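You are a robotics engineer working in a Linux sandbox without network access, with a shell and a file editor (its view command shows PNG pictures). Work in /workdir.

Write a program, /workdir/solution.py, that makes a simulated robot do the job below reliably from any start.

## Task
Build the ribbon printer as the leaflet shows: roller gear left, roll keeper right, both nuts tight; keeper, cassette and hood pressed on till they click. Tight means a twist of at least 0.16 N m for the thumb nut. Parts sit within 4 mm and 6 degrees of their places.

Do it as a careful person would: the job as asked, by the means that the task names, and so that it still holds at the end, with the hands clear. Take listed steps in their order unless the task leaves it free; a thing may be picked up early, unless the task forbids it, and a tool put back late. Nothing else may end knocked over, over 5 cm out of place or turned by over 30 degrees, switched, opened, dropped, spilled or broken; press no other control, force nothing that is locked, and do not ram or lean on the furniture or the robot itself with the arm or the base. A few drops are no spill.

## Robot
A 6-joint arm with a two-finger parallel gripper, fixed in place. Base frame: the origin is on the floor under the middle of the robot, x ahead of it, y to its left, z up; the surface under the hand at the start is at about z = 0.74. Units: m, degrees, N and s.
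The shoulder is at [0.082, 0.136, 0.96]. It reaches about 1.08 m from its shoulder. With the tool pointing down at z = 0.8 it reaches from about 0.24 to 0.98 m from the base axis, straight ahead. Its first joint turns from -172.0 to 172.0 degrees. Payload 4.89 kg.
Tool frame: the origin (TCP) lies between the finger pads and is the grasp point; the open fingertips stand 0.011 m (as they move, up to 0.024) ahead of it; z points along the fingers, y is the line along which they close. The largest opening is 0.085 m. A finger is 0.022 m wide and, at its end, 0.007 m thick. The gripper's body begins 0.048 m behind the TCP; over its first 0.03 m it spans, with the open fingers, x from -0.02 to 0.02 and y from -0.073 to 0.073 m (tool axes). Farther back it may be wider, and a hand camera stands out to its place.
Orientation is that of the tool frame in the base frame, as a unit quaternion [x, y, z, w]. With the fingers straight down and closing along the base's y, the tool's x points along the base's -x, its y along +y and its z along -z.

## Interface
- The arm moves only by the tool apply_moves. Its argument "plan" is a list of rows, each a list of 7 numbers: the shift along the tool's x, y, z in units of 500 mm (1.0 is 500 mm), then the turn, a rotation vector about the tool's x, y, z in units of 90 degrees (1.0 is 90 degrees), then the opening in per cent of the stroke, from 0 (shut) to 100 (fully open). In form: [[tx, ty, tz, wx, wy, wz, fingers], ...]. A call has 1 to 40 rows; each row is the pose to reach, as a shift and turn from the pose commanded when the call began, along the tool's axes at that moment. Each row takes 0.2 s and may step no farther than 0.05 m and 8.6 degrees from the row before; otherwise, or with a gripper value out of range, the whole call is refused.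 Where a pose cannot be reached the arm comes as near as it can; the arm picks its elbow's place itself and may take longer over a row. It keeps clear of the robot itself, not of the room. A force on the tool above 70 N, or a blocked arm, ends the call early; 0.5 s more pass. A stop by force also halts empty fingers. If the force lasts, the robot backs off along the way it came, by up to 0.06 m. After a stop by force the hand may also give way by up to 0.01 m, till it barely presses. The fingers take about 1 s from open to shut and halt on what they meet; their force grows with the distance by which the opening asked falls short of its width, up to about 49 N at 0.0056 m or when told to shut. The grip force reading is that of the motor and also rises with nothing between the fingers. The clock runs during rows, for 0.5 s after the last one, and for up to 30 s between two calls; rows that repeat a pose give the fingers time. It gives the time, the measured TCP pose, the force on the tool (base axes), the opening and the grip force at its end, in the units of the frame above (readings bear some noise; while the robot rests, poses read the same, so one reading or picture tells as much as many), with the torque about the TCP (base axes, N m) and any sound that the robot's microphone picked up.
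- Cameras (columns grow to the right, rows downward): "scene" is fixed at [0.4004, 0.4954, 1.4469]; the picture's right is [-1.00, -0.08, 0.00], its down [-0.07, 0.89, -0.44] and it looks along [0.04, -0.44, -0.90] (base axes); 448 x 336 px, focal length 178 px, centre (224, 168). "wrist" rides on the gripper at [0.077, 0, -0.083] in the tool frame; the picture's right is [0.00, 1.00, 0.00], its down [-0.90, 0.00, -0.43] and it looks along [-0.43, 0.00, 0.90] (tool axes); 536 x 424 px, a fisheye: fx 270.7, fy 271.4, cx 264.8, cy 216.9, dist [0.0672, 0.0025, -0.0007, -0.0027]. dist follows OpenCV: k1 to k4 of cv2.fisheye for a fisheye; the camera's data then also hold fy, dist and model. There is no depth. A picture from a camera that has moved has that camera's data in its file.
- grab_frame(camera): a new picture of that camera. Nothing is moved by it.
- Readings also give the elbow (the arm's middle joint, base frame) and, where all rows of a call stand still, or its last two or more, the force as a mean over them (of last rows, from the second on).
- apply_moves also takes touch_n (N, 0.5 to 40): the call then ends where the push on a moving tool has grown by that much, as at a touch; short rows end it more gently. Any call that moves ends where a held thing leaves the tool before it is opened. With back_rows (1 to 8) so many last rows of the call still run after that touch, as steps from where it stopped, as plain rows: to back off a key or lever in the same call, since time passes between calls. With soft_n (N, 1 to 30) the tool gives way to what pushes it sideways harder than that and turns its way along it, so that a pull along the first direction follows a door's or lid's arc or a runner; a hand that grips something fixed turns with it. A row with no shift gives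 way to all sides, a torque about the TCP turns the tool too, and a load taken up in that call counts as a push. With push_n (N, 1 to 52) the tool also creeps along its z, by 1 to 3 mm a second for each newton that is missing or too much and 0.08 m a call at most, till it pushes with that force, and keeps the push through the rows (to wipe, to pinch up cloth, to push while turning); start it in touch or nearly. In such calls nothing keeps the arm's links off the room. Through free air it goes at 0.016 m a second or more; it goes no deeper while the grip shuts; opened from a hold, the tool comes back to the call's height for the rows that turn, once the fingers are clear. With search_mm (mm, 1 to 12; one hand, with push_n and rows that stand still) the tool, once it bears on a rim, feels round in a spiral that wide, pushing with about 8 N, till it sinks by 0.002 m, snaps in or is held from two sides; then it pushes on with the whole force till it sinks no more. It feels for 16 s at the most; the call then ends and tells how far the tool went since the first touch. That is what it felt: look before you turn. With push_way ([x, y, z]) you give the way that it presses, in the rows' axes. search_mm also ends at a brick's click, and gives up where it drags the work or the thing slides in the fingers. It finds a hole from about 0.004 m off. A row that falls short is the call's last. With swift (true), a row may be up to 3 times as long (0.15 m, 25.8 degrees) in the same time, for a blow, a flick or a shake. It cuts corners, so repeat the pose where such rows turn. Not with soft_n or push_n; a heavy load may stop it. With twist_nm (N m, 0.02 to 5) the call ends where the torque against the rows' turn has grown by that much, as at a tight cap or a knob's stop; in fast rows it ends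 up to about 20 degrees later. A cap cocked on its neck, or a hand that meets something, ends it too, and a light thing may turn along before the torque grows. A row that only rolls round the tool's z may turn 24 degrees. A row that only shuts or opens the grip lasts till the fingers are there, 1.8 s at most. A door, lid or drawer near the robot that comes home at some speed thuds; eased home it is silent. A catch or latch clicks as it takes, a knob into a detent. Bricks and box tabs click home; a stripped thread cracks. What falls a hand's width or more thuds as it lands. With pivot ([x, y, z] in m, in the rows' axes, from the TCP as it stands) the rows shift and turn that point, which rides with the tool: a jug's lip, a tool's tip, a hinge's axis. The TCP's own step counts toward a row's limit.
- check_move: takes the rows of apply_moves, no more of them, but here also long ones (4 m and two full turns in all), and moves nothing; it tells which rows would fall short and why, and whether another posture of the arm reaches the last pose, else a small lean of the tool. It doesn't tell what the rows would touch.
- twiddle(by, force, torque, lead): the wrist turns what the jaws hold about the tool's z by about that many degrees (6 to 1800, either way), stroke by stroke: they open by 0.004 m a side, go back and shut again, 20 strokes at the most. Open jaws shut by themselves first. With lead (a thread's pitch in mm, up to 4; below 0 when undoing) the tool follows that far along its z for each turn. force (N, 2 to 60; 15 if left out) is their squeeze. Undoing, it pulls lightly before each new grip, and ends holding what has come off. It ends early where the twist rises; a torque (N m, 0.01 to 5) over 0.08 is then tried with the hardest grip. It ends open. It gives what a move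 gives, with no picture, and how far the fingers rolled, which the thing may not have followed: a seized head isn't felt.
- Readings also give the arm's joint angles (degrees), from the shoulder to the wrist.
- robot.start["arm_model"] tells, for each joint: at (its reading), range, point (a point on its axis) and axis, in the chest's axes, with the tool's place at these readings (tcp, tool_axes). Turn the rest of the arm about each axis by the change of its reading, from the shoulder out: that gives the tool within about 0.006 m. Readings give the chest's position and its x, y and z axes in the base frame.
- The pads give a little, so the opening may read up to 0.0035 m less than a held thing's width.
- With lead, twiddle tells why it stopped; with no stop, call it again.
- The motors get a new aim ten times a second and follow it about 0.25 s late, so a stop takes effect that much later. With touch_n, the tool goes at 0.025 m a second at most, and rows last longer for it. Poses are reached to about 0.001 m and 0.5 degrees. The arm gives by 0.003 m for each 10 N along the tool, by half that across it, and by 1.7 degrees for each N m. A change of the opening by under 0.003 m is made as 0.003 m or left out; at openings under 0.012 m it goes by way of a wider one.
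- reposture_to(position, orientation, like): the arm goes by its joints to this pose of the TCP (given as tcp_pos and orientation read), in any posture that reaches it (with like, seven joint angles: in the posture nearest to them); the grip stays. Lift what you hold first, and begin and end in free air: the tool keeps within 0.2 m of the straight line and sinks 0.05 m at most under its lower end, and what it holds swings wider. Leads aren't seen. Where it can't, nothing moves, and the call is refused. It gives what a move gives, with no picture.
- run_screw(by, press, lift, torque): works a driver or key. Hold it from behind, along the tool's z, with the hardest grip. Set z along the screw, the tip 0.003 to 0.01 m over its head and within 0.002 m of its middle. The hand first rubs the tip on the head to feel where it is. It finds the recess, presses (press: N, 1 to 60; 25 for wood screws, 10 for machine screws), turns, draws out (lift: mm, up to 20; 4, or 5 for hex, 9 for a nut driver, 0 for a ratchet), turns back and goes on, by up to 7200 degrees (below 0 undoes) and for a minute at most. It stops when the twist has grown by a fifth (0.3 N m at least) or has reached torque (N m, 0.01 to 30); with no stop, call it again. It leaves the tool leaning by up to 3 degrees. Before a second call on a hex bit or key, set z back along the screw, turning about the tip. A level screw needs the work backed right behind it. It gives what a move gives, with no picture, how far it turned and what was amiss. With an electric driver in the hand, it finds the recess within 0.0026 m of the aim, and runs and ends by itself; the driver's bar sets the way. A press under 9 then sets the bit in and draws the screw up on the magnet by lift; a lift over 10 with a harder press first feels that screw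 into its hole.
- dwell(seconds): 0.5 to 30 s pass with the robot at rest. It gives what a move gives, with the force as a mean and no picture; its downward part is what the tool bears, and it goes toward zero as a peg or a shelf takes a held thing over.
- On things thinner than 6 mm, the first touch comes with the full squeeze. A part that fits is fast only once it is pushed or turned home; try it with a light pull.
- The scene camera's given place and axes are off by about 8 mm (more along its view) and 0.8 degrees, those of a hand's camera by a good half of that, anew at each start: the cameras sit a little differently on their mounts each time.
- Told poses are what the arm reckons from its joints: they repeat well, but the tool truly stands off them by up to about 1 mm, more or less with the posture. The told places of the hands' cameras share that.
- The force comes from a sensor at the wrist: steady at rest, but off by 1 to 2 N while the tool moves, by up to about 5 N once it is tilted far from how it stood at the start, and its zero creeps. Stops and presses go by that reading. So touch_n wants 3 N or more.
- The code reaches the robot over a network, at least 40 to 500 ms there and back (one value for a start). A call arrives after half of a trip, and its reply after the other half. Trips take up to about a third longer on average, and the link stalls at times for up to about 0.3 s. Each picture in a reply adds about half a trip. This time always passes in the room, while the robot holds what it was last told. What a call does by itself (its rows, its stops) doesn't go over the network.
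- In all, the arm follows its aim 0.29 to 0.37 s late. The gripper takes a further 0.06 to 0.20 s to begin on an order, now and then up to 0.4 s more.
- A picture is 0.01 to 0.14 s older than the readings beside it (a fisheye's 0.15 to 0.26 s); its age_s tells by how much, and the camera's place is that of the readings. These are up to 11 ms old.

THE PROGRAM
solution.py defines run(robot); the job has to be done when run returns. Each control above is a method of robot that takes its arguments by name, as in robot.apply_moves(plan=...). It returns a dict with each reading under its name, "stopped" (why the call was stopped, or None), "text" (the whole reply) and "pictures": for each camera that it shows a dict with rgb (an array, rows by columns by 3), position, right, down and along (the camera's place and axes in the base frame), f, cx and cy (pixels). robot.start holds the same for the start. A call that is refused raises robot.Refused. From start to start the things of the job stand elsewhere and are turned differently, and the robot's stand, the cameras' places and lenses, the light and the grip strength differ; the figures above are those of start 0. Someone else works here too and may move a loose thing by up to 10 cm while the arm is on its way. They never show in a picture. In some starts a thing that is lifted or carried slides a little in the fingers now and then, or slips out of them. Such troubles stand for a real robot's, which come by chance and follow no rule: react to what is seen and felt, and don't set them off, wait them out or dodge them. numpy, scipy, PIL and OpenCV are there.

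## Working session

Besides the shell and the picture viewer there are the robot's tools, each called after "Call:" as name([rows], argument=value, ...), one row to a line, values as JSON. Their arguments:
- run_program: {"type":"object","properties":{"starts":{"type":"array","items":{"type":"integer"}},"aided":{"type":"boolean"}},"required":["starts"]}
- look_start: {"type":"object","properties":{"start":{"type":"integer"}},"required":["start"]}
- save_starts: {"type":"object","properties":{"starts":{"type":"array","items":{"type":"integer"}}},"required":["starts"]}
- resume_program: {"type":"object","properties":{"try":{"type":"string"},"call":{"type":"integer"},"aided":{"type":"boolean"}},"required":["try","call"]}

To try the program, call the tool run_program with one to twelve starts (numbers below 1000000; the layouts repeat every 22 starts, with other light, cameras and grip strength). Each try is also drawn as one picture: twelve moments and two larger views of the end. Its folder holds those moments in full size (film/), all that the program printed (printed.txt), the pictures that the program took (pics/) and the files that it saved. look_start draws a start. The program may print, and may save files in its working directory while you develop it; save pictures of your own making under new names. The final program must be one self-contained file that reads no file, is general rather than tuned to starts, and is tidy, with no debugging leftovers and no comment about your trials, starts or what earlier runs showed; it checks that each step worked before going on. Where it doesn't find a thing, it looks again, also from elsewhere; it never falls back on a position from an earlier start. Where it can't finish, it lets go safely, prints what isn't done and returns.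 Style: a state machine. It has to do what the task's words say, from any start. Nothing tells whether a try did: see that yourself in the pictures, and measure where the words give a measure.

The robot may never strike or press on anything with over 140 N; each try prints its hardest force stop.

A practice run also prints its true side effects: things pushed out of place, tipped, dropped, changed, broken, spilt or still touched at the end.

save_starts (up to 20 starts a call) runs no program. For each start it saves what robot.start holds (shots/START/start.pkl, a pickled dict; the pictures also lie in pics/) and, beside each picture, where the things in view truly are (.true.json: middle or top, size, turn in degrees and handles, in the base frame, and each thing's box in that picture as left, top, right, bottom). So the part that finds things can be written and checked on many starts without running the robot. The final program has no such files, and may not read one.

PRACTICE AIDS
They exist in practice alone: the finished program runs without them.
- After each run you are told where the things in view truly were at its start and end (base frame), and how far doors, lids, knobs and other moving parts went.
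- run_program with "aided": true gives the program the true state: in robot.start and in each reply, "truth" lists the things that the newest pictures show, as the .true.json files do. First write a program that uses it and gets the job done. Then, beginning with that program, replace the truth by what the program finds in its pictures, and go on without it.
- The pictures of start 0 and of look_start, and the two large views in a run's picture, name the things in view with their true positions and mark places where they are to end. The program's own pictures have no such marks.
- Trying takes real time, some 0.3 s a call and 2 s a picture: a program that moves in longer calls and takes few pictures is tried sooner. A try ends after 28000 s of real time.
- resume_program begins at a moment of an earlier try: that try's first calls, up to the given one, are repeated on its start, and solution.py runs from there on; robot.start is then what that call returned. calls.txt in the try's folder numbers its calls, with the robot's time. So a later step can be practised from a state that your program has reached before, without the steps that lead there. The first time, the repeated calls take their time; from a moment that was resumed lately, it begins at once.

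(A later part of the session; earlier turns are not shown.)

```bash
cd /workdir; cat dev/g_arm.py dev/h_scene.py dev/i_plan.py dev/j_jobs.py
```

```text
# ---------------------------------------------------------------- moving

FULL_OPENING = 0.085


class Trouble(Exception):
    """A step did not go as planned."""


class Arm:
    """The robot's controls, in the frame in which the hand camera's places are told."""

    def __init__(self, robot):
        self.robot = robot
        self.model = Kinematics(robot.start)
        self.lens = Lens(robot.start["pictures"]["wrist"])
        self.offset = np.zeros(3)
        self.heard = []
        self._read(robot.start)
        self.asked = min(self.opening, FULL_OPENING)

    def _read(self, reply):
        self.tool = pose(Rotation.from_quat(reply["orientation"]).as_matrix(), reply["tcp_pos"] + self.offset)
        self.joints = np.array(reply["joint angles"])[self.model.used]
        self.opening = reply["gripper_width"]
        self.force = np.array(reply["ft_force"])
        self.stopped = reply.get("stopped")
        if reply.get("heard"):
            self.heard.append(str(reply["heard"]))

    def call(self, control, **arguments):
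        try:
            self._read(getattr(self.robot, control)(**arguments))
        except self.robot.Refused as refusal:
            raise Trouble(f"{control} was refused: {refusal}") from refusal

    def follow(self, poses, **options):
        """Runs through these tool poses; tells whether it came to the end of them."""
        grip = float(np.clip(100 * self.asked / FULL_OPENING, 0, 100))
        for first in range(0, len(poses), 40):
            steps = [inverse(self.tool) @ T for T in poses[first:first + 40]]
            rows = [[*(D[:3, 3] / 0.5).tolist(), *(np.degrees(rotvec_of(D[:3, :3])) / 90).tolist(), grip] for D in steps]
            self.call("apply_moves", plan=rows, **options)
            if self.stopped:
                return False
        return True

    def line(self, goal, step=0.02, hold=0, **options):
        return self.follow(straight(self.tool, goal, step) + [goal] * hold, **options)

    def shift(self, offset, step=0.02, hold=0, **options):
        return self.line(shifted(self.tool, offset), step, hold, **options)

    def grip(self, opening):
        self.asked = float(np.clip(opening, 0, FULL_OPENING))
        self.follow([self.tool])

    def dwell(self):
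        self.follow([self.tool] * 3)

    @property
    def downward(self):
        return (self.tool[:3, :3].T @ -UP).tolist()

    @property
    def clicked(self):
        return any("snap" in sound or "click" in sound for sound in self.heard)

    def push_home(self, force):
        """Presses straight down with this force for a moment, and eases off."""
        self.follow([self.tool] * 10, push_n=force, push_way=self.downward)
        self.follow([self.tool] * 5, push_n=2, push_way=self.downward)

    def look(self):
        view = View(self.lens, self.robot.grab_frame(camera="wrist")["pictures"]["wrist"], self.opening)
        self.offset = self.offset + view.tool[:3, 3] - self.tool[:3, 3]
        self.tool = view.tool
        return view


def straight(start, goal, step, angle=6.0):
    """Poses along the straight way from one pose to another, without the first."""
    way, twist = goal[:3, 3] - start[:3, 3], rotvec_of(start[:3, :3].T @ goal[:3, :3])
    n = max(1, math.ceil(np.linalg.norm(way) / step), math.ceil(math.degrees(np.linalg.norm(twist)) / angle))
    return [pose(start[:3, :3] @ rotation(twist * k / n), start[:3, 3] + way * k / n) for k in range(1, n + 1)]


def swing(model, start, goal, step, angle=7.0):
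    """Poses along the way on which all joints turn evenly, without the first; None if an end is out of reach."""
    a, b = model.joints(start), model.joints(goal)
    if a is None or b is None:
        return None
    errors = [T[:3, 3] - model.links(q)[0][:3, 3] for T, q in ((start, a), (goal, b))]

    def at(share):
        return shifted(model.links(a + (b - a) * share)[0], errors[0] + (errors[1] - errors[0]) * share)

    coarse = [at(share) for share in np.linspace(0, 1, 9)]
    rows = max(max(np.linalg.norm((B - A)[:3, 3]) / step, apart(A, B)[1] / angle) for A, B in zip(coarse, coarse[1:]))
    n = max(1, math.ceil(8 * rows))
    return [at(k / n) for k in range(1, n)] + [goal]


def apart(A, B):
    """The distance and the angle between two poses."""
    return np.linalg.norm((B - A)[:3, 3]), math.degrees(np.linalg.norm(rotvec_of(A[:3, :3].T @ B[:3, :3])))


def backed(tool, distance):
    return shifted(tool, -distance * tool[:3, 2])


def lean_of(tool):
    return angle_between(tool[:3, 2], -UP)


# ---------------------------------------------------------------- the table and what stands on it

def kind_of(name):
    return name.split()[0]


def shape_of(name):
    return SHAPES[kind_of(name)]


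@functools.lru_cache(maxsize=None)
def hand_points(opening_mm):
    """Points on the hand, and how much room each of them wants."""
    pieces = hand_shape(opening_mm).pieces
    tip = fingertip(opening_mm * MM)
    fingers = Solid(*[p for p in pieces if p[2][2] > tip / MM - 50]).skin(6 * MM)
    points = np.vstack([fingers, Solid(*[p for p in pieces if p[2][2] <= tip / MM - 50]).skin(13 * MM)])
    return points, np.interp(tip - points[:, 2], (0.03, 0.05, 0.09), (0, 2 * MM, 6 * MM))


@functools.lru_cache(maxsize=None)
def skin_of(kind):
    return SHAPES[kind].skin(8 * MM)


class Scene:
    """Where things are, and how much room they leave."""

    CELL, SPAN, CLUTTER_HEIGHT, BACKDROP = 0.005, 1.25, 0.032, 0.06

    def __init__(self, model, table):
        self.model, self.table = model, table
        self.poses, self.bases = {}, {}
        self.grid = plan_grid(model.base * (1, 1, 0), self.SPAN, self.CELL)
        self.bare = np.zeros(self.grid.shape[:2], bool)
        self.seen = np.zeros(self.grid.shape[:2], bool)
        self.to_clutter = np.ones(self.grid.shape[:2])

    def middle(self, name):
        return apply(self.poses[name], shape_of(name).centre)

    def put(self, name, T):
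        """Notes a thing's pose; what is fitted to it moves along."""
        for rider in [rider for rider, base in self.bases.items() if base == name]:
            self.put(rider, T @ inverse(self.poses[name]) @ self.poses[rider])
        self.poses[name] = T

    def move(self, name, T):
        """Notes a thing's pose; what it is fitted to moves along too."""
        root = name
        while root in self.bases:
            root = self.bases[root]
        self.put(root, T @ inverse(self.poses[name]) @ self.poses[root])

    def remove(self, name):
        self.poses.pop(name, None)
        self.bases.pop(name, None)

    def blockers(self, *skip):
        return [(shape_of(name), T) for name, T in self.poses.items() if name not in skip + ("leaflet",)]

    def chart(self, views):
        """Notes where these pictures show bare table, and where something unknown lies."""
        for view in views:
            ground = self.grid + UP * self.table
            pixels = view.project(ground)
            shown = view.shows(pixels) & (np.linalg.norm(ground - view.eye, axis=2) < 2.3 * (view.eye[2] - self.table))
            shown[shown] = unhidden(view, ground[shown], self.blockers())
            self.bare |= shown & (view.sample("wood", pixels) > 0.3)
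            self.seen |= shown
        unknown = ndimage.binary_opening(self.seen & ~self.bare, np.ones((3, 3)))
        self.to_clutter = ndimage.distance_transform_edt(~unknown) * self.CELL

    def cells(self, points):
        index = np.rint((points[:, :2] - self.grid[0, 0, :2]) / self.CELL).astype(int)
        return tuple(np.clip(index, 0, len(self.grid) - 1).T)

    def gaps(self, points, skip=(), cap=0.1):
        """The distance of each point from the nearest known thing, up to the cap."""
        gaps = np.full(len(points), cap)
        for name, T in self.poses.items():
            if name in skip:
                continue
            shape, local = shape_of(name), apply(inverse(T), points)
            if name == "leaflet":
                beside = np.minimum(np.abs(local[:, 0]) - shape.high[0] - 5 * MM, local[:, 2] + self.BACKDROP)
                gaps = np.minimum(gaps, np.max([local[:, 2], local[:, 1] - shape.high[1], beside], axis=0) - 3 * MM)
                continue
            near = (np.abs(local - shape.centre) < shape.high - shape.centre + cap).all(axis=1)
            if near.any():
                gaps[near] = np.minimum(gaps[near], shape.distance(local[near]))
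        return gaps

    def room(self, tool, opening, skip=(), load=None):
        """The room to spare round the arm, the hand and its load at this tool pose (below 0: too little)."""
        joints = self.model.joints(tool)
        if joints is None:
            return -1.0
        points, wanted = hand_points(2 * round(opening / MM / 2))
        points = apply(tool, points)
        height = points[:, 2] - self.table
        over_clutter = np.maximum(self.to_clutter[self.cells(points)], height - self.CLUTTER_HEIGHT)
        ground = np.where(wanted > 0, np.minimum(height, over_clutter), 1.0)
        spare = [(np.minimum(self.gaps(points, skip, 0.03), ground) - wanted).min(), 4 * height.min()]
        elbow, first, second = self.model.links(joints)[1][2:5]
        third = backed(tool, self.model.hand)[:3, 3]
        arm = np.array([first, second, third, (first + second) / 2, (second + third) / 2, third + 0.05 * tool[:3, 2],
                        *[first + (elbow - first) * k / 6 for k in range(1, 4)]])
        bulk = np.r_[[0.07] * 3, [0.052] * 6]
        spare.append((np.minimum(self.gaps(arm, skip), arm[:, 2] - self.table - 0.01) - bulk).min())
        if load is not None:
            points = apply(tool, load)
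            spare += [self.gaps(points, skip, 0.03).min(), points[:, 2].min() - self.table]
        return min(spare)

    def open_spots(self, size, near, skip=()):
        """Bare places within easy reach with this much room all round, the nearest first."""
        bare = ndimage.binary_closing(self.bare, np.ones((3, 3)))
        roomy = (ndimage.distance_transform_edt(bare) * self.CELL > size)[::4, ::4]
        spots = self.grid[::4, ::4][roomy] + UP * self.table
        radius = np.linalg.norm((spots - self.model.base)[:, :2], axis=1)
        spots = spots[(radius > 0.42) & (radius < 0.82)]
        spots = spots[self.gaps(spots + UP * 0.01, skip, 0.2) > size]
        chosen = []
        for spot in spots[np.argsort(np.linalg.norm((spots - near)[:, :2], axis=1))]:
            if all(np.linalg.norm(spot - other) > 0.07 for other in chosen):
                chosen.append(spot)
        return chosen

    def route(self, start, goal, opening, load=None, skip=()):
        """Tool poses that lead up, across and down to the goal; a load is carried as low as there is room for."""
        ends = min(self.room(T, opening, skip, load) for T in (start, goal))
        step, lowest = (0.04, 0.14 * (apart(start, goal)[0] > 0.06)) if load is None else (0.03, 0)
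        for height in np.arange(lowest, 0.4, 0.02) + self.table:
            ups = [self._raised(T, height) for T in (start, goal)]
            across = None if ups[0] is None or ups[1] is None else swing(self.model, *ups, step)
            if across is None:
                continue
            wanted = 0.014 if apart(*ups)[0] > 0.03 else min(0.012, ends - 1 * MM)
            rise = straight(start, ups[0], step / 2) if apart(start, ups[0])[0] > 1 * MM else []
            sink = straight(ups[1], goal, step / 2) if apart(goal, ups[1])[0] > 1 * MM else []
            between = [T for A, B in zip([ups[0]] + across, across) for T in straight(A, B, 0.02)]
            if all(self.room(T, opening, skip, load) > wanted for T in between) \
                    and all(self.room(T, opening, skip, load) > min(ends, 0.004) - 1 * MM for T in rise + sink):
                return rise + across + sink
        return None

    def _raised(self, tool, height):
        """The pose lifted to this height, and drawn in if that would be out of reach."""
        lift = max(0.0, height - tool[2, 3])
        inward = unit((self.model.base - tool[:3, 3]) * (1, 1, 0))
        for share in (0, 0.15, 0.4, 0.8):
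            raised = shifted(tool, lift * (UP + share * inward))
            if lift == 0 or self.model.margin(raised) > 0:
                return raised
        return None


# ---------------------------------------------------------------- choosing grasps

class Hold:
    """A way to take a part. The fingers close across its z axis; all sizes are in millimetres.

    The pads bear at the given height on that axis and reach past it by the depth, but not under the floor.
    Slants are angles between the tool and the axis, sides are the turns round it at which the width holds.
    A skew hold takes a far part askew, at whatever width, only to bring it nearer."""

    def __init__(self, width, height, depth, floor=None, slants=(0, 12, 24, 36), sides=range(0, 360, 15), skew=False):
        self.width, self.height, self.depth, self.floor, self.sides = width * MM, height, depth, floor, sides
        self.skew = skew
        self.openings = [FULL_OPENING] if skew else [self.width + play for play in (0.024, 0.014, 0.008)]
        self.slants = sorted({sign * slant for slant in slants for sign in (-1, 1)}, key=abs)

    def tool(self, slant, side):
        """The tool's pose in the part's frame."""
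        R = turn(UP, side) @ turn(vec(0, 1, 0), slant) @ tool_down(180)
        depth = self.depth
        if self.floor is not None:
            corner = 11 * abs(math.sin(math.radians(slant)))
            depth = min(depth, (self.height - self.floor - corner) / math.cos(math.radians(slant)))
        return pose(R, UP * self.height * MM + R[:, 2] * (depth * MM - fingertip(self.width)))


HOLDS = {
    "roller": [Hold(17.8, 0, 8, slants=(90, 78, 102, 66, 114))],
    "head": [Hold(35.7, 6.5, 9, 1.5, (0, 12, 24, 36, 46), (0, 180)),
             Hold(40, 6.5, 9, 1.5, (38, 46), [a + b for a in (0, 180) for b in (-42, -28, -14, 14, 28, 42)], True)],
    "nut": [Hold(23, 10, 9, 3)],
    "cassette": [Hold(31.5, 23, 9, 12, sides=(0, 180)), Hold(55, 23, 9, 12, sides=(90, 270)),
                 Hold(40, 21, 7, 5, (38, 46), [a + b for a in (0, 180) for b in (-42, -28, -14, 0, 14, 28, 42)], True)],
    "spindle": [Hold(24, 56, 8, slants=(0, 20, 35, 45, 52, 58, 65, 75, 90, 107))],
    "roll": [Hold(54, 37, 11)],
    "keeper": [Hold(22, 9.5, 9, 4.3)],
    "reel": [Hold(54, 52, 10, slants=(45, 52, 60, 68))],
    "hood": [Hold(14, 43, 9, 36.5, sides=(0, 180)), Hold(44, 43, 9, 36.5, sides=(90, 270))],
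}
HALF_TURN_ALIKE = ("cassette", "hood")
APPROACH = 0.05
Move = collections.namedtuple("Move", "cost hold pick opening place goal")


def is_round(name):
    return shape_of(name).round.all()


def squared(T):
    """The same round part, turned about its axis so that its y axis is level."""
    level = np.cross(UP, T[:3, 2])
    return pose(tool_axes(T[:3, 2], level), T[:3, 3]) if np.linalg.norm(level) > 0.2 else T


def nearest_alike(name, goal, T):
    """Of the poses that put the part at the goal, the one that is nearest to its pose T."""
    if is_round(name):
        axis = np.cross(T[:3, 2], goal[:3, 2])
        return pose(turn(axis, angle_between(T[:3, 2], goal[:3, 2])) @ T[:3, :3], goal[:3, 3])
    turns = (0, 180) if kind_of(name) in HALF_TURN_ALIKE else (0,)
    return min((goal @ pose(turn(UP, t)) for t in turns), key=lambda G: apart(G, T)[1])


class Planner:
    """Picks a grasp that leaves room both where a part is taken and where it is put."""

    def __init__(self, scene):
        self.scene, self.model = scene, scene.model

    def price(self, name, tool, opening, ways):
        """What a tool pose costs, given the ways on which the hand comes and goes; None if it won't do."""
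        poses = [tool] + [shifted(tool, way) for way in ways]
        if lean_of(tool) > 70 or min(self.model.margin(T) for T in poses) < 5:
            return None
        room = 1.0
        for T in poses:
            room = min(room, self.scene.room(T, opening, (name,)))
            if room < 1 * MM:
                return None
        roll = abs(self.model.joints(tool)[5])
        return lean_of(tool) / 12 + max(0.0, 3 - room / (2 * MM)) + roll / 150 + max(0.0, roll - 140) / 10

    def picks(self, name, T, hold, slant):
        found = {}
        for side in hold.sides:
            tool = T @ hold.tool(slant, side)
            askew = abs(wrap(side, 180)) / 7 * hold.skew
            for extra, opening in enumerate(hold.openings):
                cost = self.price(name, tool, opening, [-APPROACH * tool[:3, 2], 0.03 * UP])
                if cost is not None:
                    found[side] = cost + extra + askew + 6 * abs(tool[2, 1]), tool, opening
                    break
        return found

    def places(self, name, goal, rise, hold, slant):
        found = {}
        for side in hold.sides:
            tool = goal @ hold.tool(slant, side)
            cost = self.price(name, tool, hold.width + 0.008, [-0.03 * tool[:3, 2], rise * UP])
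            if cost is not None:
                found[side] = cost + 6 * abs(tool[2, 1]), tool
        return found

    def move(self, name, T, goal, rise, known=None):
        """The cheapest way to take the part from T to the goal in one grasp, or None.

        On the way to a stopover, the picks that are known already are given, and a skew hold will do."""
        holds = [hold for hold in HOLDS[kind_of(name)] if known is not None or not hold.skew]
        best, known = None, {} if known is None else known
        if is_round(name):
            T, goal = squared(T), squared(goal)
        for number, hold in enumerate(holds):
            for slant in hold.slants:
                least = min(lean_of(goal @ hold.tool(slant, side)) for side in hold.sides) / 12 + number
                if best is not None and least + 0.5 > best.cost:
                    continue
                if (number, slant) not in known:
                    known[number, slant] = self.picks(name, T, hold, slant)
                picks = known[number, slant]
                places = self.places(name, goal, rise, hold, slant) if picks else {}
                for (a, pick), (b, place) in itertools.product(picks.items(), places.items()):
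                    if is_round(name) or a == b or (kind_of(name) in HALF_TURN_ALIKE and abs(a - b) == 180):
                        cost = pick[0] + place[0] + number
                        if best is None or cost < best.cost:
                            best = Move(cost, hold, pick[1], pick[2], place[1], goal)
        return best

    def resting_places(self, name, near):
        """Poses on the bare table at which the part could wait, spot by spot."""
        kind = kind_of(name)
        rests = stance(kind, {"spindle": 107, "roller": 90, "reel": 90}.get(kind, 0))
        yaws = [0] if is_round(name) and rests[2, 2] > 0.99 else range(0, 360, 30)
        return [[flat_pose(spot, yaw) @ rests for yaw in yaws]
                for spot in self.scene.open_spots(SHAPES[kind].radius + 0.02, near, (name,))[:8]]

    def stopover(self, name, T, goal, rise):
        """A move to a bare spot from which the part can then be taken to the goal, or None."""
        known = {}
        for poses in self.resting_places(name, T[:3, 3]):
            moves = [self.move(name, T, there, 0.03, known) for there in poses]
            for first in sorted(filter(None, moves), key=lambda move: move.cost):
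                if self.move(name, first.goal, goal, rise) is not None:
                    return first
        return None

    def viewpoints(self, point, opening, load=None, height=0.115):
        """Tool poses from which the camera sees this point well, the handiest first."""
        out = (point - self.model.base) * (1, 1, 0)
        found = []
        for side in (180, 135, 225, 90, 270, 45, 315):
            for rise, drawn in itertools.product((0, 0.04, 0.1), (0, 0.04, 0.08, 0.14, 0.2)):
                tool = pose(tool_down(bearing(out) + side), point - unit(out) * drawn + UP * (height + rise))
                if self.model.margin(tool) > 5 and self.scene.room(tool, opening, load=load) > 0.012:
                    found.append((drawn * (1 if side == 180 else 3) + rise / 2, side, tool))
                    break
        return [(side, tool) for _, side, tool in sorted(found, key=lambda f: f[0])]


# ---------------------------------------------------------------- the steps of the leaflet

ALONG_X = turn(vec(0, 1, 0), 90)


class Job:
    """A part, what it goes on and its seat there; all sizes are in millimetres.

    Entry is the height above the seat at which the part first meets anything, and up to the slack it counts as in.
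    A push fit has the opening and the height on the part at which fingertips can press it home."""

    def __init__(self, part, base, seat, entry, slack, axes=None, push_fit=None, guide=None):
        self.part, self.base, self.guide = part, base, guide or base
        self.seat, self.entry, self.slack = pose(axes, np.array(seat) * MM), entry * MM, slack * MM
        self.push_fit = push_fit and np.array(push_fit) * MM


JOBS = [
    Job("spindle", "block", (0, 0, 4), 24, 2.5),
    Job("roller", "body", (0, -68.85, 31.2), 17, 2.5, ALONG_X),
    Job("head", "body", (0, -80.2, 45), 23, 2),
    Job("nut 1", "body", (-STUD[0], STUD[1], 56), 12, 7),
    Job("nut 2", "body", (STUD[0], STUD[1], 56), 12, 7),
    Job("cassette", "body", (0, -25.8, 8), 7, 4.2, push_fit=(8, 32)),
    Job("roll", "spindle", (0, 0, 27), 77, 3.5),
    Job("keeper", "spindle", (0, 0, 77), 27, 5, push_fit=(28, 3), guide="roll"),
    Job("reel", "body", (-52, 48.2, 43.9), 19, 3, ALONG_X),
    Job("hood", "body", (0, 50.6, 45), 28, 13, push_fit=(22, 35)),
]
```

```bash
cd /workdir; cat dev/k_watch.py
```

```text
# ---------------------------------------------------------------- keeping track of things

THINGS = ("body", "roller", "head", "nut 1", "nut 2", "cassette", "spindle", "roll", "keeper", "hood", "block")
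CERTAIN, SURE, LIKELY = 0.6, 0.45, 0.3


class Watcher:
    """Moves the hand about the table and keeps the scene up to date from its camera."""

    def __init__(self, robot):
        self.arm = Arm(robot)
        self.scene = Scene(self.arm.model, 0.74)
        self.planner = Planner(self.scene)
        self.held = self.grasp = self.first_grasp = self.illusion = None
        self.last_seen = {}

    # Getting about

    @property
    def load(self):
        return None if self.held is None else apply(self.grasp, skin_of(kind_of(self.held)))

    def go(self, goal, opening=None):
        """Travels to a tool pose along a clear way and comes to rest there."""
        arm = self.arm
        path = self.scene.route(arm.tool, goal, max(arm.opening, opening or 0), self.load)
        if path is None:
            raise Trouble("there is no clear way for the hand")
        arm.asked = arm.asked if opening is None else opening
        if not arm.follow(path + [goal] * 3):
            raise Trouble(f"the arm was stopped on its way ({arm.stopped})")

    def look_at(self, point, skip=0, height=0.115):
        """A picture of this point from above; skipping the handiest viewpoints gives another side."""
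        opening = 0.07 if self.held is None else None
        choices = self.planner.viewpoints(point, opening or self.arm.opening, self.load, height)
        if not choices:
            raise Trouble("there is no place to look from")
        self.go(choices[skip % len(choices)][1], opening)
        return self.arm.look()

    def touch_table(self):
        """Feels for the table's height at a bare spot."""
        arm, scene = self.arm, self.scene
        for spot in scene.open_spots(0.035, scene.middle("body")):
            tool = pose(tool_down(bearing(spot - arm.model.base) + 180), spot + UP * (fingertip(0) + 0.025))
            if scene.room(shifted(tool, -0.02 * UP), 0.03) < 0.004:
                continue
            self.go(tool, 0.0)
            arm.look()
            touched = not arm.shift(-0.04 * UP, 0.003, touch_n=4)
            height = arm.tool[2, 3] - fingertip(0)
            arm.shift(0.04 * UP)
            if touched and abs(height - scene.table) < 0.012:
                return height
        raise Trouble("the table wasn't felt")

    # Things on the table

    def hiding(self, view, name):
        """All that may hide the named thing in this picture."""
        carried = [] if self.held in (name, None) else [(shape_of(self.held), view.tool @ self.grasp)]
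        return self.scene.blockers(name) + carried

    def fit(self, name, views, T, spread=None):
        """A thing's pose near T as these pictures show it, and a score from 0 to 1."""
        shape, blockers = shape_of(name), self.hiding(views[-1], name)
        propped = name == "spindle" and T[2, 2] < 0.98
        free = spread or ((5, 5, 3, 4, 4, 5) if propped else (5, 5, 0.7, 0, 0, 4))
        F, support = refine(views, shape, T, free, blockers=blockers)
        likes = np.array([resemblance(view, shape, F, blockers=blockers, on_wood=False) for view in views])[..., 0]
        if spread is None and not propped:
            F[2, 3] = T[2, 3]
        return F, support * np.average(likes[:, 0], weights=likes[:, 1] + 1e-6)

    def sightings(self, name, view, near, within):
        """Where the picture may show this thing, and not its twin, the likeliest first."""
        scene = self.scene
        twins = [scene.middle(other) for other in scene.poses if other != name and kind_of(other) == kind_of(name)]
        hints = []
        if name == "block" and "spindle" in scene.poses and scene.poses["spindle"][2, 2] > 0.98:
            hints = [vec(*scene.middle("spindle")[:2], scene.table)]
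        found = sightings(view, kind_of(name), scene.table, near, within, self.hiding(view, name), hints)
        return sorted([(score, T) for score, T in found
                       if all(np.linalg.norm(apply(T, shape_of(name).centre) - twin) > 0.018 for twin in twins)],
                      key=lambda f: -f[0])

    def relocate(self, name, view, within=0.15):
        """Updates where a thing is from this picture; tells whether it was found there."""
        scene = self.scene
        T, score = self.fit(name, [view], scene.poses[name])
        confirmed = score > SURE or (score > LIKELY and apart(T, scene.poses[name])[0] < 2.5 * MM)
        if not confirmed and within and name not in scene.bases:
            score, T = max([(score, T)] + self.sightings(name, view, scene.middle(name), within)[:1], key=lambda f: f[0])
            confirmed = score > 0.85 * SURE
        if confirmed:
            scene.move(name, T)
        return confirmed

    def glance(self, view, name):
        """Notes any other loose thing that this picture shows to have been moved."""
        scene = self.scene
        for other in [other for other in THINGS if other in scene.poses and other not in (name, *scene.bases)]:
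            if not best_views([view], scene.middle(other)) or np.linalg.norm(view.eye - scene.middle(other)) > 0.35:
                continue
            if self.fit(other, [view], scene.poses[other])[1] < 0.15:
                for score, T in self.sightings(other, view, scene.middle(other), 0.12)[:1]:
                    if score > SURE:
                        scene.move(other, T)

    def examine(self, name, point):
        """Looks closely at a place, from two sides unless one leaves no doubt; notes the thing if it is there."""
        views, found = [], []
        for skip in (0, 3):
            views.append(self.look_at(point, skip))
            found += self.sightings(name, views[-1], point, 0.07)[:2]
            if name != "spindle" and found and found[0][0] > CERTAIN:
                break
        T, score = max((self.fit(name, views, T) for _, T in found), key=lambda f: f[1], default=(None, 0))
        if score > 0.85 * SURE:
            self.scene.put(name, T)
        return score > 0.85 * SURE

    def sweep(self, names, radius):
        """Pans over the table until it has shown these things; notes them and gives the pictures and the scores."""
        scene, base = self.scene, self.arm.model.base * (1, 1, 0)
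        views, scores = [], dict.fromkeys(names, 0.0)
        first = bearing(self.arm.tool[:3, 3] - base)

        def look(angle):
            self.go(pose(tool_down(angle + 180), base + heading(angle) * radius + UP * (scene.table + 0.33)), FULL_OPENING)
            views.append(self.arm.look())
            for name in sorted((name for name in names if scores[name] < CERTAIN), key=scores.get):
                for score, T in self.sightings(name, views[-1], views[-1].eye, 0.55)[:1]:
                    if score > max(scores[name], LIKELY):
                        scores[name] = score
                        scene.put(name, T)
            return views[-1]

        def table_ahead(view, angle):
            pixels = view.project(base + UP * scene.table + np.outer(np.arange(0.45, 1.0, 0.02), heading(angle)))
            return ((view.sample("wood", pixels[None])[0] > 0.4) & view.shows(pixels)).sum()

        middle = look(first)
        for way in sorted((1, -1), key=lambda w: -table_ahead(middle, first + 25 * w)):
            view = middle
            for angle in first + way * 22 * np.arange(1, 6):
                body_ahead = "body" in names and "body" in scene.poses \
                    and way * wrap(bearing(scene.middle("body") - base) - angle) > -24
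                if abs(angle) > 140 or table_ahead(view, angle - way * 8) < 3 \
                        or (min(scores.values()) > SURE and not body_ahead):
                    break
                view = look(angle)
        return views, scores

    def forget(self, name):
        """Takes a thing out of the scene, because it isn't where it was."""
        if name in self.scene.poses:
            self.last_seen[name] = self.scene.middle(name), self.scene.poses[name]
        self.scene.poses.pop(name, None)

    def search(self, name):
        """Finds a thing again: first round its last place, then all over the table."""
        scene = self.scene
        self.forget(name)
        if name in self.last_seen:
            place = vec(*self.last_seen[name][0][:2], scene.table)
            for skip in (0, 3):
                for score, T in self.sightings(name, self.look_at(place, skip, 0.22), place, 0.3)[:2]:
                    if score > 0.7 * LIKELY and self.examine(name, apply(T, shape_of(name).centre)):
                        return
        for radius in (0.6, 0.8, 0.45):
            self.sweep([name], radius)
            if name in scene.poses:
                point = scene.middle(name)
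                scene.poses.pop(name)
                if self.examine(name, point):
                    return
        raise Trouble(f"the {name} wasn't found")

    # The thing in the hand

    def fit_held(self, view, wide=False):
        """How the held part seems to sit in the fingers, and the share of its edges that bear that out."""
        spread = (5, 1, 5, 1.5, 8, 1.5) if wide else (1, 1, 0.7, 0.7, 1, 0.7)
        T, support = refine([view], shape_of(self.held), view.tool @ self.first_grasp, spread, view.tool[:3, :3],
                            apply(view.tool, (0, 0, 0.015)), (16, 11, 7, 4, 3, 2) if wide else (4, 3, 2, 2))
        return inverse(view.tool) @ T, support

    def note_grasp(self, name, view):
        """Takes a thing out of the scene and into the hand, and learns how far its picture misleads there."""
        self.held = name
        self.grasp = self.first_grasp = inverse(view.tool) @ self.scene.poses[name]
        self.illusion = inverse(self.fit_held(view)[0]) @ self.grasp
        self.scene.remove(name)

    def gauge_grasp(self, view):
        """Measures how the held part sits in the fingers; tells whether it still shows there."""
        near, far = self.fit_held(view), self.fit_held(view, wide=True)
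        if far[1] > near[1] + 0.06:
            self.first_grasp = far[0] @ self.illusion
            near = self.fit_held(view)
        self.grasp = near[0] @ self.illusion
        return near[1] > 0.35


def best_views(views, point):
    """Those pictures that show the point, the one with the nearest and steepest look at it first."""
    shown = [view for view in views if view.shows(view.project(point + plan_grid(np.zeros(3), 0.015, 0.015))).all()]
    return sorted(shown, key=lambda view: np.linalg.norm((view.eye - point) * (2, 2, 1)))
```

```bash
cd /workdir; cat dev/l_build.py dev/z_debug.py
```

```text
# ---------------------------------------------------------------- the state machine

HOVER = 0.007
NUT_TWIST = 0.24
MOST_MISHAPS = 8


class Builder(Watcher):
    """Each state is a method that does its step, checks it and returns the next state."""

    def __init__(self, robot):
        super().__init__(robot)
        self.todo = list(JOBS)
        self.views, self.doubtful = [], []
        self.move, self.final, self.width = None, False, 0.0
        self.stage, self.mishaps, self.jams = self.survey, 0, 0

    def run(self):
        state = self.survey
        while state is not None:
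            try:
                state = state()
            except Trouble as trouble:
                print(f"Mishap: {trouble}.")
                self.mishaps += 1
                state = self.recover if self.mishaps <= MOST_MISHAPS and self.todo else self.give_up

    @property
    def job(self):
        return self.todo[0]

    @property
    def seat(self):
        return self.scene.poses[self.job.base] @ self.job.seat

    @property
    def above_seat(self):
        return (self.arm.tool @ self.grasp)[2, 3] - self.seat[2, 3]

    def tool_for(self, goal, like):
        """The tool pose, near the one given, that puts the held part at the goal."""
        return nearest_alike(self.held, goal, like @ self.grasp) @ inverse(self.grasp)

    def note_leaflet(self):
        leaflet = find_leaflet(self.views, self.scene.poses["body"][:3, 3], self.scene.blockers())
        if leaflet is not None:
            self.scene.put("leaflet", leaflet)

    def note_rest(self):
        roller = self.scene.poses["roller"]
        if 0.015 < roller[2, 3] - self.scene.table < 0.024:
            self.scene.put("rest", flat_pose(vec(*roller[:2, 3], self.scene.table), bearing(roller[:3, 2])))

    def let_go(self, way=0.035):
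        arm = self.arm
        self.scene.put(self.held, arm.tool @ self.grasp)
        self.held = None
        arm.grip(self.move.opening if self.move.hold.skew else self.move.hold.width + 0.008)
        if way:
            arm.line(backed(arm.tool, way), 0.012, hold=2)

    # Getting to know the table

    def survey(self):
        scene = self.scene
        self.views, scores = self.sweep(THINGS, (0.6, 0.75, 0.48)[self.mishaps % 3])
        if scores["body"] < 0.85 * SURE:
            raise Trouble("the printer body wasn't seen")
        self.doubtful = [name for name in THINGS if scores[name] < SURE and name != "body"]
        self.note_leaflet()
        scene.chart(self.views)
        return self.calibrate

    def calibrate(self):
        arm, scene = self.arm, self.scene
        middle = scene.middle("body")
        views = best_views(self.views, middle)[:2]
        choices = dict(self.planner.viewpoints(middle, FULL_OPENING, height=0.11))
        for sides in ((45, 90, 135), (180,), (315, 270, 225)):
            for side in [side for side in sides if side in choices][:1]:
                self.go(choices[side], FULL_OPENING)
                views.append(arm.look())
                self.views.append(views[-1])
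        body = calibrate(arm.lens, views, SHAPES["body"], scene.poses["body"])
        if self.fit("body", views, body)[1] < SURE:
            raise Trouble("the pictures of the printer body don't agree")
        scene.put("body", body)
        for name in [name for name in THINGS if name in scene.poses and name != "body"]:
            if not any(self.relocate(name, view, 0.03) for view in best_views(self.views, scene.middle(name))[:3]):
                self.doubtful.append(name)
        self.note_leaflet()
        scene.chart(self.views)
        self.stage = self.feel_table
        return self.feel_table

    def feel_table(self):
        arm, scene = self.arm, self.scene
        rise = self.touch_table() - scene.table
        scene.table += rise
        scene.poses = {name: shifted(T, rise * UP) for name, T in scene.poses.items()}
        arm.lens.correct(inverse(CAMERA_SEAT) @ shifted(arm.lens.seat, -rise * UP))
        self.stage = self.take_stock
        return self.take_stock

    def take_stock(self):
        scene = self.scene
        for name in sorted({"spindle", *self.doubtful}, key=THINGS.index):
            if name not in scene.poses or not self.examine(name, scene.middle(name)):
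                self.search(name)
        self.note_rest()
        if np.linalg.norm((scene.middle("spindle") - scene.middle("block"))[:2]) < 0.004:
            scene.put("spindle", shifted(scene.poses["spindle"], UP * (self.seat - scene.poses["spindle"])[2, 3]))
            scene.bases["spindle"] = "block"
            self.todo.pop(0)
        self.stage, self.mishaps = self.plan, 0
        return self.plan

    # Fetching a part

    def plan(self):
        if not self.todo:
            return self.finish
        job, scene = self.job, self.scene
        for name in (job.base, job.part):
            if name not in scene.poses:
                self.search(name)
        T = scene.poses[job.part]
        self.move = self.planner.move(job.part, T, self.seat, job.entry + HOVER)
        self.final = self.move is not None
        if not self.final:
            self.move = self.planner.stopover(job.part, T, self.seat, job.entry + HOVER)
        if self.move is None:
            self.forget(job.part)
            raise Trouble(f"there is no room to take the {job.part}")
        return self.reach

    def reach(self):
        arm, scene, name = self.arm, self.scene, self.job.part
        before = scene.poses[name]
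        self.go(backed(self.move.pick, APPROACH), self.move.opening)
        view = arm.look()
        self.glance(view, name)
        if not self.relocate(name, view):
            self.forget(name)
            raise Trouble(f"the {name} isn't where it was")
        if name == "roller":
            self.note_rest()
        now = nearest_alike(name, scene.poses[name], before)
        scene.put(name, now)
        self.move = self.move._replace(pick=now @ inverse(before) @ self.move.pick)
        distance, angle = apart(before, now)
        if distance > 0.005 or angle > 6 or scene.room(self.move.pick, self.move.opening, (name,)) < 0:
            return self.plan
        return self.take

    def take(self):
        arm, name, hold = self.arm, self.job.part, self.move.hold
        arm.line(backed(self.move.pick, 0.035), hold=1)
        if not arm.line(self.move.pick, 0.005, hold=2, touch_n=6):
            raise Trouble(f"the fingers met something on the way to the {name}")
        arm.grip(hold.width - (0.018 if hold.skew else 0.008))
        if not (arm.opening > hold.width - 0.014 if hold.skew else -0.005 < arm.opening - hold.width < 0.003):
            raise Trouble(f"the fingers didn't close squarely on the {name}")
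        view = arm.look()
        self.relocate(name, view, 0.03 * hold.skew)
        self.note_grasp(name, view)
        self.width = arm.opening
        if not arm.shift(UP * (0.034 if name == "reel" else 0.015), 0.008, hold=2):
            raise Trouble(f"the {name} didn't come up")
        self.gauge_grasp(arm.look())
        self.jams = 0
        return self.carry

    def carry(self):
        if self.final:
            self.go(self.tool_for(shifted(self.seat, (self.job.entry + HOVER) * UP), self.move.place))
            return self.align
        self.go(self.tool_for(shifted(self.move.goal, 0.015 * UP), self.move.place))
        return self.set_down

    def set_down(self):
        arm = self.arm
        self.gauge_grasp(arm.look())
        goal = self.tool_for(self.move.goal, arm.tool)
        arm.line(shifted(goal, 0.008 * UP))
        arm.line(shifted(goal, -0.006 * UP), 0.003, touch_n=4)
        self.let_go()
        return self.plan

    def put_aside(self):
        """Chooses a bare spot at which the held part can be put down as it sits in the fingers now."""
        arm, scene = self.arm, self.scene
        for there in itertools.chain(*self.planner.resting_places(self.held, arm.tool[:3, 3])):
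            tool = self.tool_for(there, arm.tool)
            if arm.model.margin(tool) > 5 and scene.room(tool, arm.opening + 0.008) > 0:
                self.move, self.final = self.move._replace(place=tool, goal=there), False
                return self.carry
        raise Trouble(f"there is no place to put the {self.held} down")

    # Fitting it

    def align(self):
        arm, job = self.arm, self.job
        for _ in range(3):
            view = arm.look()
            if not self.gauge_grasp(view):
                raise Trouble(f"the {job.part} doesn't show well in the fingers")
            if not self.relocate(job.guide, view) and not self.relocate(job.guide, self.look_at(self.seat[:3, 3], 0, 0.16)):
                raise Trouble(f"the {job.guide} isn't where it was")
            if self.scene.room(self.tool_for(self.seat, arm.tool), arm.opening + 0.004) < -0.5 * MM:
                return self.put_aside
            goal = self.tool_for(shifted(self.seat, (job.entry + HOVER) * UP), view.tool)
            distance, angle = apart(goal, arm.tool)
            if np.linalg.norm((goal - arm.tool)[:2, 3]) < 0.6 * MM and distance < 2 * MM and angle < 0.5:
                break
            if distance > 0.01:
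                self.go(goal)
            else:
                arm.line(goal, 0.01, hold=3)
        return self.insert

    def insert(self):
        arm, job = self.arm, self.job
        arm.heard.clear()
        above, below = (self.tool_for(shifted(self.seat, rise * UP), arm.tool) for rise in (job.entry + HOVER, -2 * MM))
        arm.follow([above] + straight(above, below, 0.003), touch_n=5)
        for _ in range(2):
            if self.above_seat > job.slack and arm.opening > self.width - 0.003:
                arm.follow([arm.tool] * 4, push_n=10, search_mm=3, push_way=arm.downward)
                arm.shift(-(self.above_seat + 2 * MM) * UP, 0.003, touch_n=5)
        if self.above_seat > job.slack or arm.opening < self.width - 0.003:
            self.jams += 1
            raise Trouble(f"the {job.part} didn't go in")
        if job.push_fit is not None:
            return self.press
        return self.tighten if kind_of(job.part) == "nut" else self.release

    def tighten(self):
        arm = self.arm
        on_stud = shifted(self.seat, self.above_seat * UP)
        self.let_go(0)
        upright = self.move.hold.tool(0, 0)
        arm.line(pose(tool_axes(-UP, arm.tool[:3, 1]), apply(on_stud, upright[:3, 3])), 0.005, hold=2)
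        for _ in range(5):
            arm.call("twiddle", by=1080, force=15, torque=NUT_TWIST, lead=1.0)
            if "rose to the torque" in (arm.stopped or ""):
                arm.line(backed(arm.tool, 0.035), 0.012, hold=2)
                return self.verify
        raise Trouble(f"{self.job.part} didn't come tight")

    def press(self):
        self.arm.push_home(48)
        return self.release

    def release(self):
        self.let_go()
        return self.verify if self.job.push_fit is None or self.arm.clicked else self.press_on

    def press_on(self):
        """Presses a push fit with the fingertips, when the grip alone didn't bring it home."""
        arm, (opening, height) = self.arm, self.job.push_fit
        tool = pose(tool_axes(-UP, arm.tool[:3, 1]), self.seat[:3, 3] + UP * (height + fingertip(opening)))
        arm.asked = opening
        arm.line(shifted(tool, 0.03 * UP), hold=3)
        arm.line(shifted(tool, -0.003 * UP), 0.003, touch_n=6)
        arm.push_home(52)
        arm.shift(0.035 * UP, hold=2)
        if not arm.clicked:
            raise Trouble(f"the {self.job.part} didn't click")
        return self.verify

    def verify(self):
        job, scene = self.job, self.scene
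        for skip in (None, 0, 3):
            view = self.arm.look() if skip is None else self.look_at(self.seat[:3, 3], skip)
            self.relocate(job.base, view, 0)
            seat = nearest_alike(job.part, self.seat, scene.poses[job.part])
            T, score = self.fit(job.part, [view], seat, (1.5, 1.5, 1.5, 1, 1, 1))
            if score > 0.8 * LIKELY and apart(T, seat)[0] < 3.5 * MM:
                break
        else:
            if job.push_fit is None:
                self.forget(job.part)
                raise Trouble(f"the {job.part} isn't in its seat")
        scene.put(job.part, shifted(seat, (T - seat)[:3, 3] * (1, 1, 0)) if job.base != "body" else seat)
        scene.bases[job.part] = job.base
        if job.part == "keeper":
            scene.put("reel", scene.poses["spindle"])
            for name in ("spindle", "roll", "keeper"):
                scene.remove(name)
            scene.bases["reel"] = "block"
        self.todo.pop(0)
        self.mishaps = 0
        return self.plan

    # Mishaps and the end

    def recover(self):
        """Frees the hand, sees whether it still holds its part, and takes the step up again."""
        arm, scene = self.arm, self.scene
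        if self.held is not None:
            arm.dwell()
            if arm.opening < self.width - 0.004:
                self.last_seen[self.held] = apply(arm.tool @ self.grasp, shape_of(self.held).centre), arm.tool @ self.grasp
                self.held = None
        if self.held is None:
            if self.move is not None and arm.opening < self.move.opening - 0.004:
                arm.grip(min(self.move.opening, arm.opening + 0.01))
            if arm.tool[2, 3] < scene.table + 0.16:
                arm.line(backed(arm.tool, 0.04), 0.012, hold=2)
            return self.stage
        room = self.job.entry + HOVER - self.above_seat if self.final else 0.0
        if np.linalg.norm((arm.tool @ self.grasp - self.seat)[:2, 3]) < 0.02 and room > 0:
            arm.shift(room * UP, 0.006, hold=2)
        self.gauge_grasp(arm.look())
        return self.put_aside if self.jams >= 2 or self.mishaps % 3 == 0 else self.carry

    def give_up(self):
        arm = self.arm
        try:
            if self.held is not None:
                self.put_aside()
                self.carry()
                self.set_down()
        except Trouble:
            if self.held is not None:
                arm.shift(-0.3 * UP, 0.005, touch_n=5)
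                self.let_go()
        arm.shift(0.05 * UP)
        print("Not done:", ", ".join(f"{job.part} on {job.base}" for job in self.todo) or "the last look")
        return None

    def finish(self):
        self.look_at(self.scene.middle("body"), height=0.16)
        print("The printer is built.")
        return None


def run(robot):
    Builder(robot).run()


# ======== debug layer (development only)
import os, time, pickle, traceback
np.set_printoptions(suppress=True, linewidth=200)
_LOG = open("log.txt", "w"); os.makedirs("looks", exist_ok=True)
_D = dict(n=0, t=0.0, b=None, view=None, raw=[], truth={}, calls=0)
def log(*a): print(*a, file=_LOG, flush=True)
def _r(v, k=1): return "[" + " ".join(f"{x:.{k}f}" for x in np.ravel(v)) + "]"
def _rel(A, B):
    D = inverse(A) @ B; return _r(D[:3, 3] * 1000, 2) + _r(np.degrees(rotvec_of(D[:3, :3])), 1)
def _flush():
    v, b = _D["view"], _D["b"]
    if v is None or b is None: return
    _D["view"] = None
    im = cv2.resize(np.clip(255 * (np.maximum(v.rgb, 0) / 255.) ** 0.8, 0, 255).astype(np.uint8)[..., ::-1], None, fx=2, fy=2, interpolation=cv2.INTER_CUBIC)
    items = [(n, T, (0, 0, 255)) for n, T in b.scene.poses.items()] + ([(b.held, v.tool @ b.grasp, (0, 255, 255))] if b.held else [])
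    for n, T, c in items:
        sh = shape_of(n); eye = apply(inverse(T), v.eye)
        if np.linalg.norm(eye - sh.centre) > 0.7: continue
        P = apply(T, sh.edges(eye, max(1 * MM, min(sh.radius / 8, np.linalg.norm(eye - sh.centre) / 50)))[0]); P = P[unhidden(v, P, b.hiding(v, n))]
        for u in (v.project(P) + 0.5) * 2 - 0.5: cv2.circle(im, (int(u[0] * 16), int(u[1] * 16)), 10, c, -1, cv2.LINE_AA, 4)
    cv2.imwrite(f"looks/{_D['n']:03d}.jpg", im, [1, 88])
_call = Arm.call
def call(self, control, **kw):
    _flush(); T0 = self.tool; h = len(self.heard); _call(self, control, **kw); _D["calls"] += 1
    o = {k: (v if not isinstance(v, list) else _r(v, 2)) for k, v in kw.items() if k != "plan"}; rep = _D["rep"]
    log(f"   {rep['t']:.0f}s", control[:5], len(kw.get("plan", [])), o or "", "d", _r((self.tool - T0)[:3, 3] * 1000), f"z{(self.tool[2, 3] - 0.74) * 1000:.1f}", *(("F", _r(self.force), "M", _r(rep["wrist_torque"], 2)) if o or self.stopped or np.linalg.norm(self.force) > 5 else ()), f"w{self.opening * 1000:.1f}/{rep['gripper_force']:.0f}",
        (self.stopped or "").split(';')[0][:110].replace('the force on the tool changed by as much as was asked','TOUCH'), self.heard[h:] or "", {k: v for k, v in rep.items() if k not in _KEYS and not k.startswith('stopped')} or "")
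Arm.call = call
_KEYS = {"stopped", "text", "t", "tcp_pos", "orientation", "ft_force", "wrist_torque", "gripper_width", "gripper_force", "joint angles", "elbow", "chest position", "chest axes", "pictures", "truth", "heard", "mean force", "joints allow a turn about the tool's z of"}
_read = Arm._read
def read(self, reply): _D["rep"] = reply; _read(self, reply)
Arm._read = read
class _Spy:
    def __init__(s, robot): s.r = robot
    def __getattr__(s, k): return getattr(s.r, k)
    def grab_frame(s, **kw):
        o = s.r.grab_frame(**kw); _D["pic"] = o["pictures"]["wrist"]; _D["truth"] = o.get("truth") or []; return o
_look = Arm.look
def look(self):
    _flush(); v = _look(self); _D["n"] += 1; _D["view"] = v; b = _D["b"]; p = dict(_D["pic"]); p["rgb"] = cv2.imencode(".png", p["rgb"])[1]
    pickle.dump(dict(pic=p, w=self.opening, fix=self.lens.fix, poses=dict(b.scene.poses), held=b.held, grasp=b.grasp, table=b.scene.table, truth=_D["truth"]), open(f"looks/{_D['n']:03d}.pkl", "wb"))
    log("   look", _D["n"]); return v
Arm.look = look
_fit = Watcher.fit
def fit(self, name, views, T, *a, **k):
    F, s = _fit(self, name, views, T, *a, **k)
    if not _D.get("quiet"): log(f"     fit {name} {s:.2f}", _rel(T, F))
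    return F, s
Watcher.fit = fit
_sweep = Watcher.sweep
def sweep(self, names, radius):
    v, sc = _sweep(self, names, radius); log("     NOTE sweep", len(v), *[f"{k}={x:.2f}" for k, x in sc.items() if x < 0.5]); return v, sc
Watcher.sweep = sweep
_search = Watcher.search
def search(self, name): log("     NOTE search", name, _D["n"]); _search(self, name); log("     NOTE found", _D["n"])
Watcher.search = search
_glance = Watcher.glance
def glance(self, view, name):
    P = dict(self.scene.poses); _D["quiet"] = True; _glance(self, view, name); _D["quiet"] = False
    for k in P:
        if apart(P[k], self.scene.poses[k])[0] > 0.001: log("     NOTE glance", k, _D["n"], _rel(P[k], self.scene.poses[k]))
Watcher.glance = glance
_ti = Trouble.__init__
def ti(self, m): _ti(self, m); log("     NOTE !!", _D["n"], m)
Trouble.__init__ = ti
_gauge = Watcher.gauge_grasp
def gauge(self, view):
    G = self.grasp; ok = _gauge(self, view); D = self.grasp @ inverse(G)
    log(f"     grasp {ok}", _r((apply(self.grasp, shape_of(self.held).centre) - apply(G, shape_of(self.held).centre)) * 1000, 2), _r(np.degrees(rotvec_of(D[:3, :3])))); return ok
Watcher.gauge_grasp = gauge
_TN = {'printer body': 'body', 'platen roller': 'roller', 'print head': 'head', 'thumb nut': 'nut', 'ribbon cassette': 'cassette', 'spindle block': 'block', 'roll spindle': 'spindle', 'blank label roll': 'roll', 'roll keeper': 'keeper', 'roll hood': 'hood'}
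def _truth(kinds):
    out = []; body = [t for t in _D["truth"] if t["name"] == "printer body"]
    for t in _D["truth"]:
        if _TN.get(t["name"]) in kinds:
            c = np.array(t["centre"]); y = t["yaw"]
            if body and np.linalg.norm(c - body[0]["centre"]) < 0.12: c = apply(inverse(flat_pose(np.array(body[0]["centre"]) - UP * 0.034, body[0]["yaw"])), c); y = wrap(y - body[0]["yaw"])
            out.append(f"{_TN[t['name']]} {_r(c * 1000, 0)} yaw {y:.0f} tilt {t['tilt']}")
    return "; ".join(out)
def _wrap(name):
    f = getattr(Builder, name)
    def g(self, *a):
        _D["b"] = self; t0 = time.process_time(); job = self.todo[0] if self.todo else None
        log(f"{name} {job.part if job else ''}", *a)
        r = f(self, *a); _flush()
        if name in ("insert", "press", "tighten") and self.held: log(f"     above seat {self.above_seat * 1000:.1f}")
        if name == "plan" and self.move and self.todo: log(f"     cost {self.move.cost:.1f} lean {lean_of(self.move.pick):.0f}/{lean_of(self.move.place):.0f} open {self.move.opening * 1000:.0f} final {self.final}")
        if name == "feel_table": log("     table", round(self.scene.table, 4), "seat", _r(self.arm.lens.seat[:3, 3] * 1000))
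        if name == "verify" and _D["truth"]: log("     TRUTH", _truth((kind_of(job.part),) if job.part != "reel" else ("spindle", "roll", "keeper")))
        if time.process_time() - t0 > 4: log(f"     cpu {time.process_time() - t0:.0f}")
        return r
    g.__name__ = name; setattr(Builder, name, g)
for _n, _f in list(vars(Builder).items()):
    if callable(_f) and _n in STATES: _wrap(_n)
def run(robot):
    b = Builder(_Spy(robot)); _D["b"] = b
    if ONLY: b.todo = [j for j in b.todo if j.part in ONLY]
    try: b.run()
    except Exception: log(traceback.format_exc()); print("CRASH", traceback.format_exc()[-300:])
    _flush(); log("END", _D["rep"]["t"], "left", [j.part for j in b.todo], _truth(set(_TN.values())))
```

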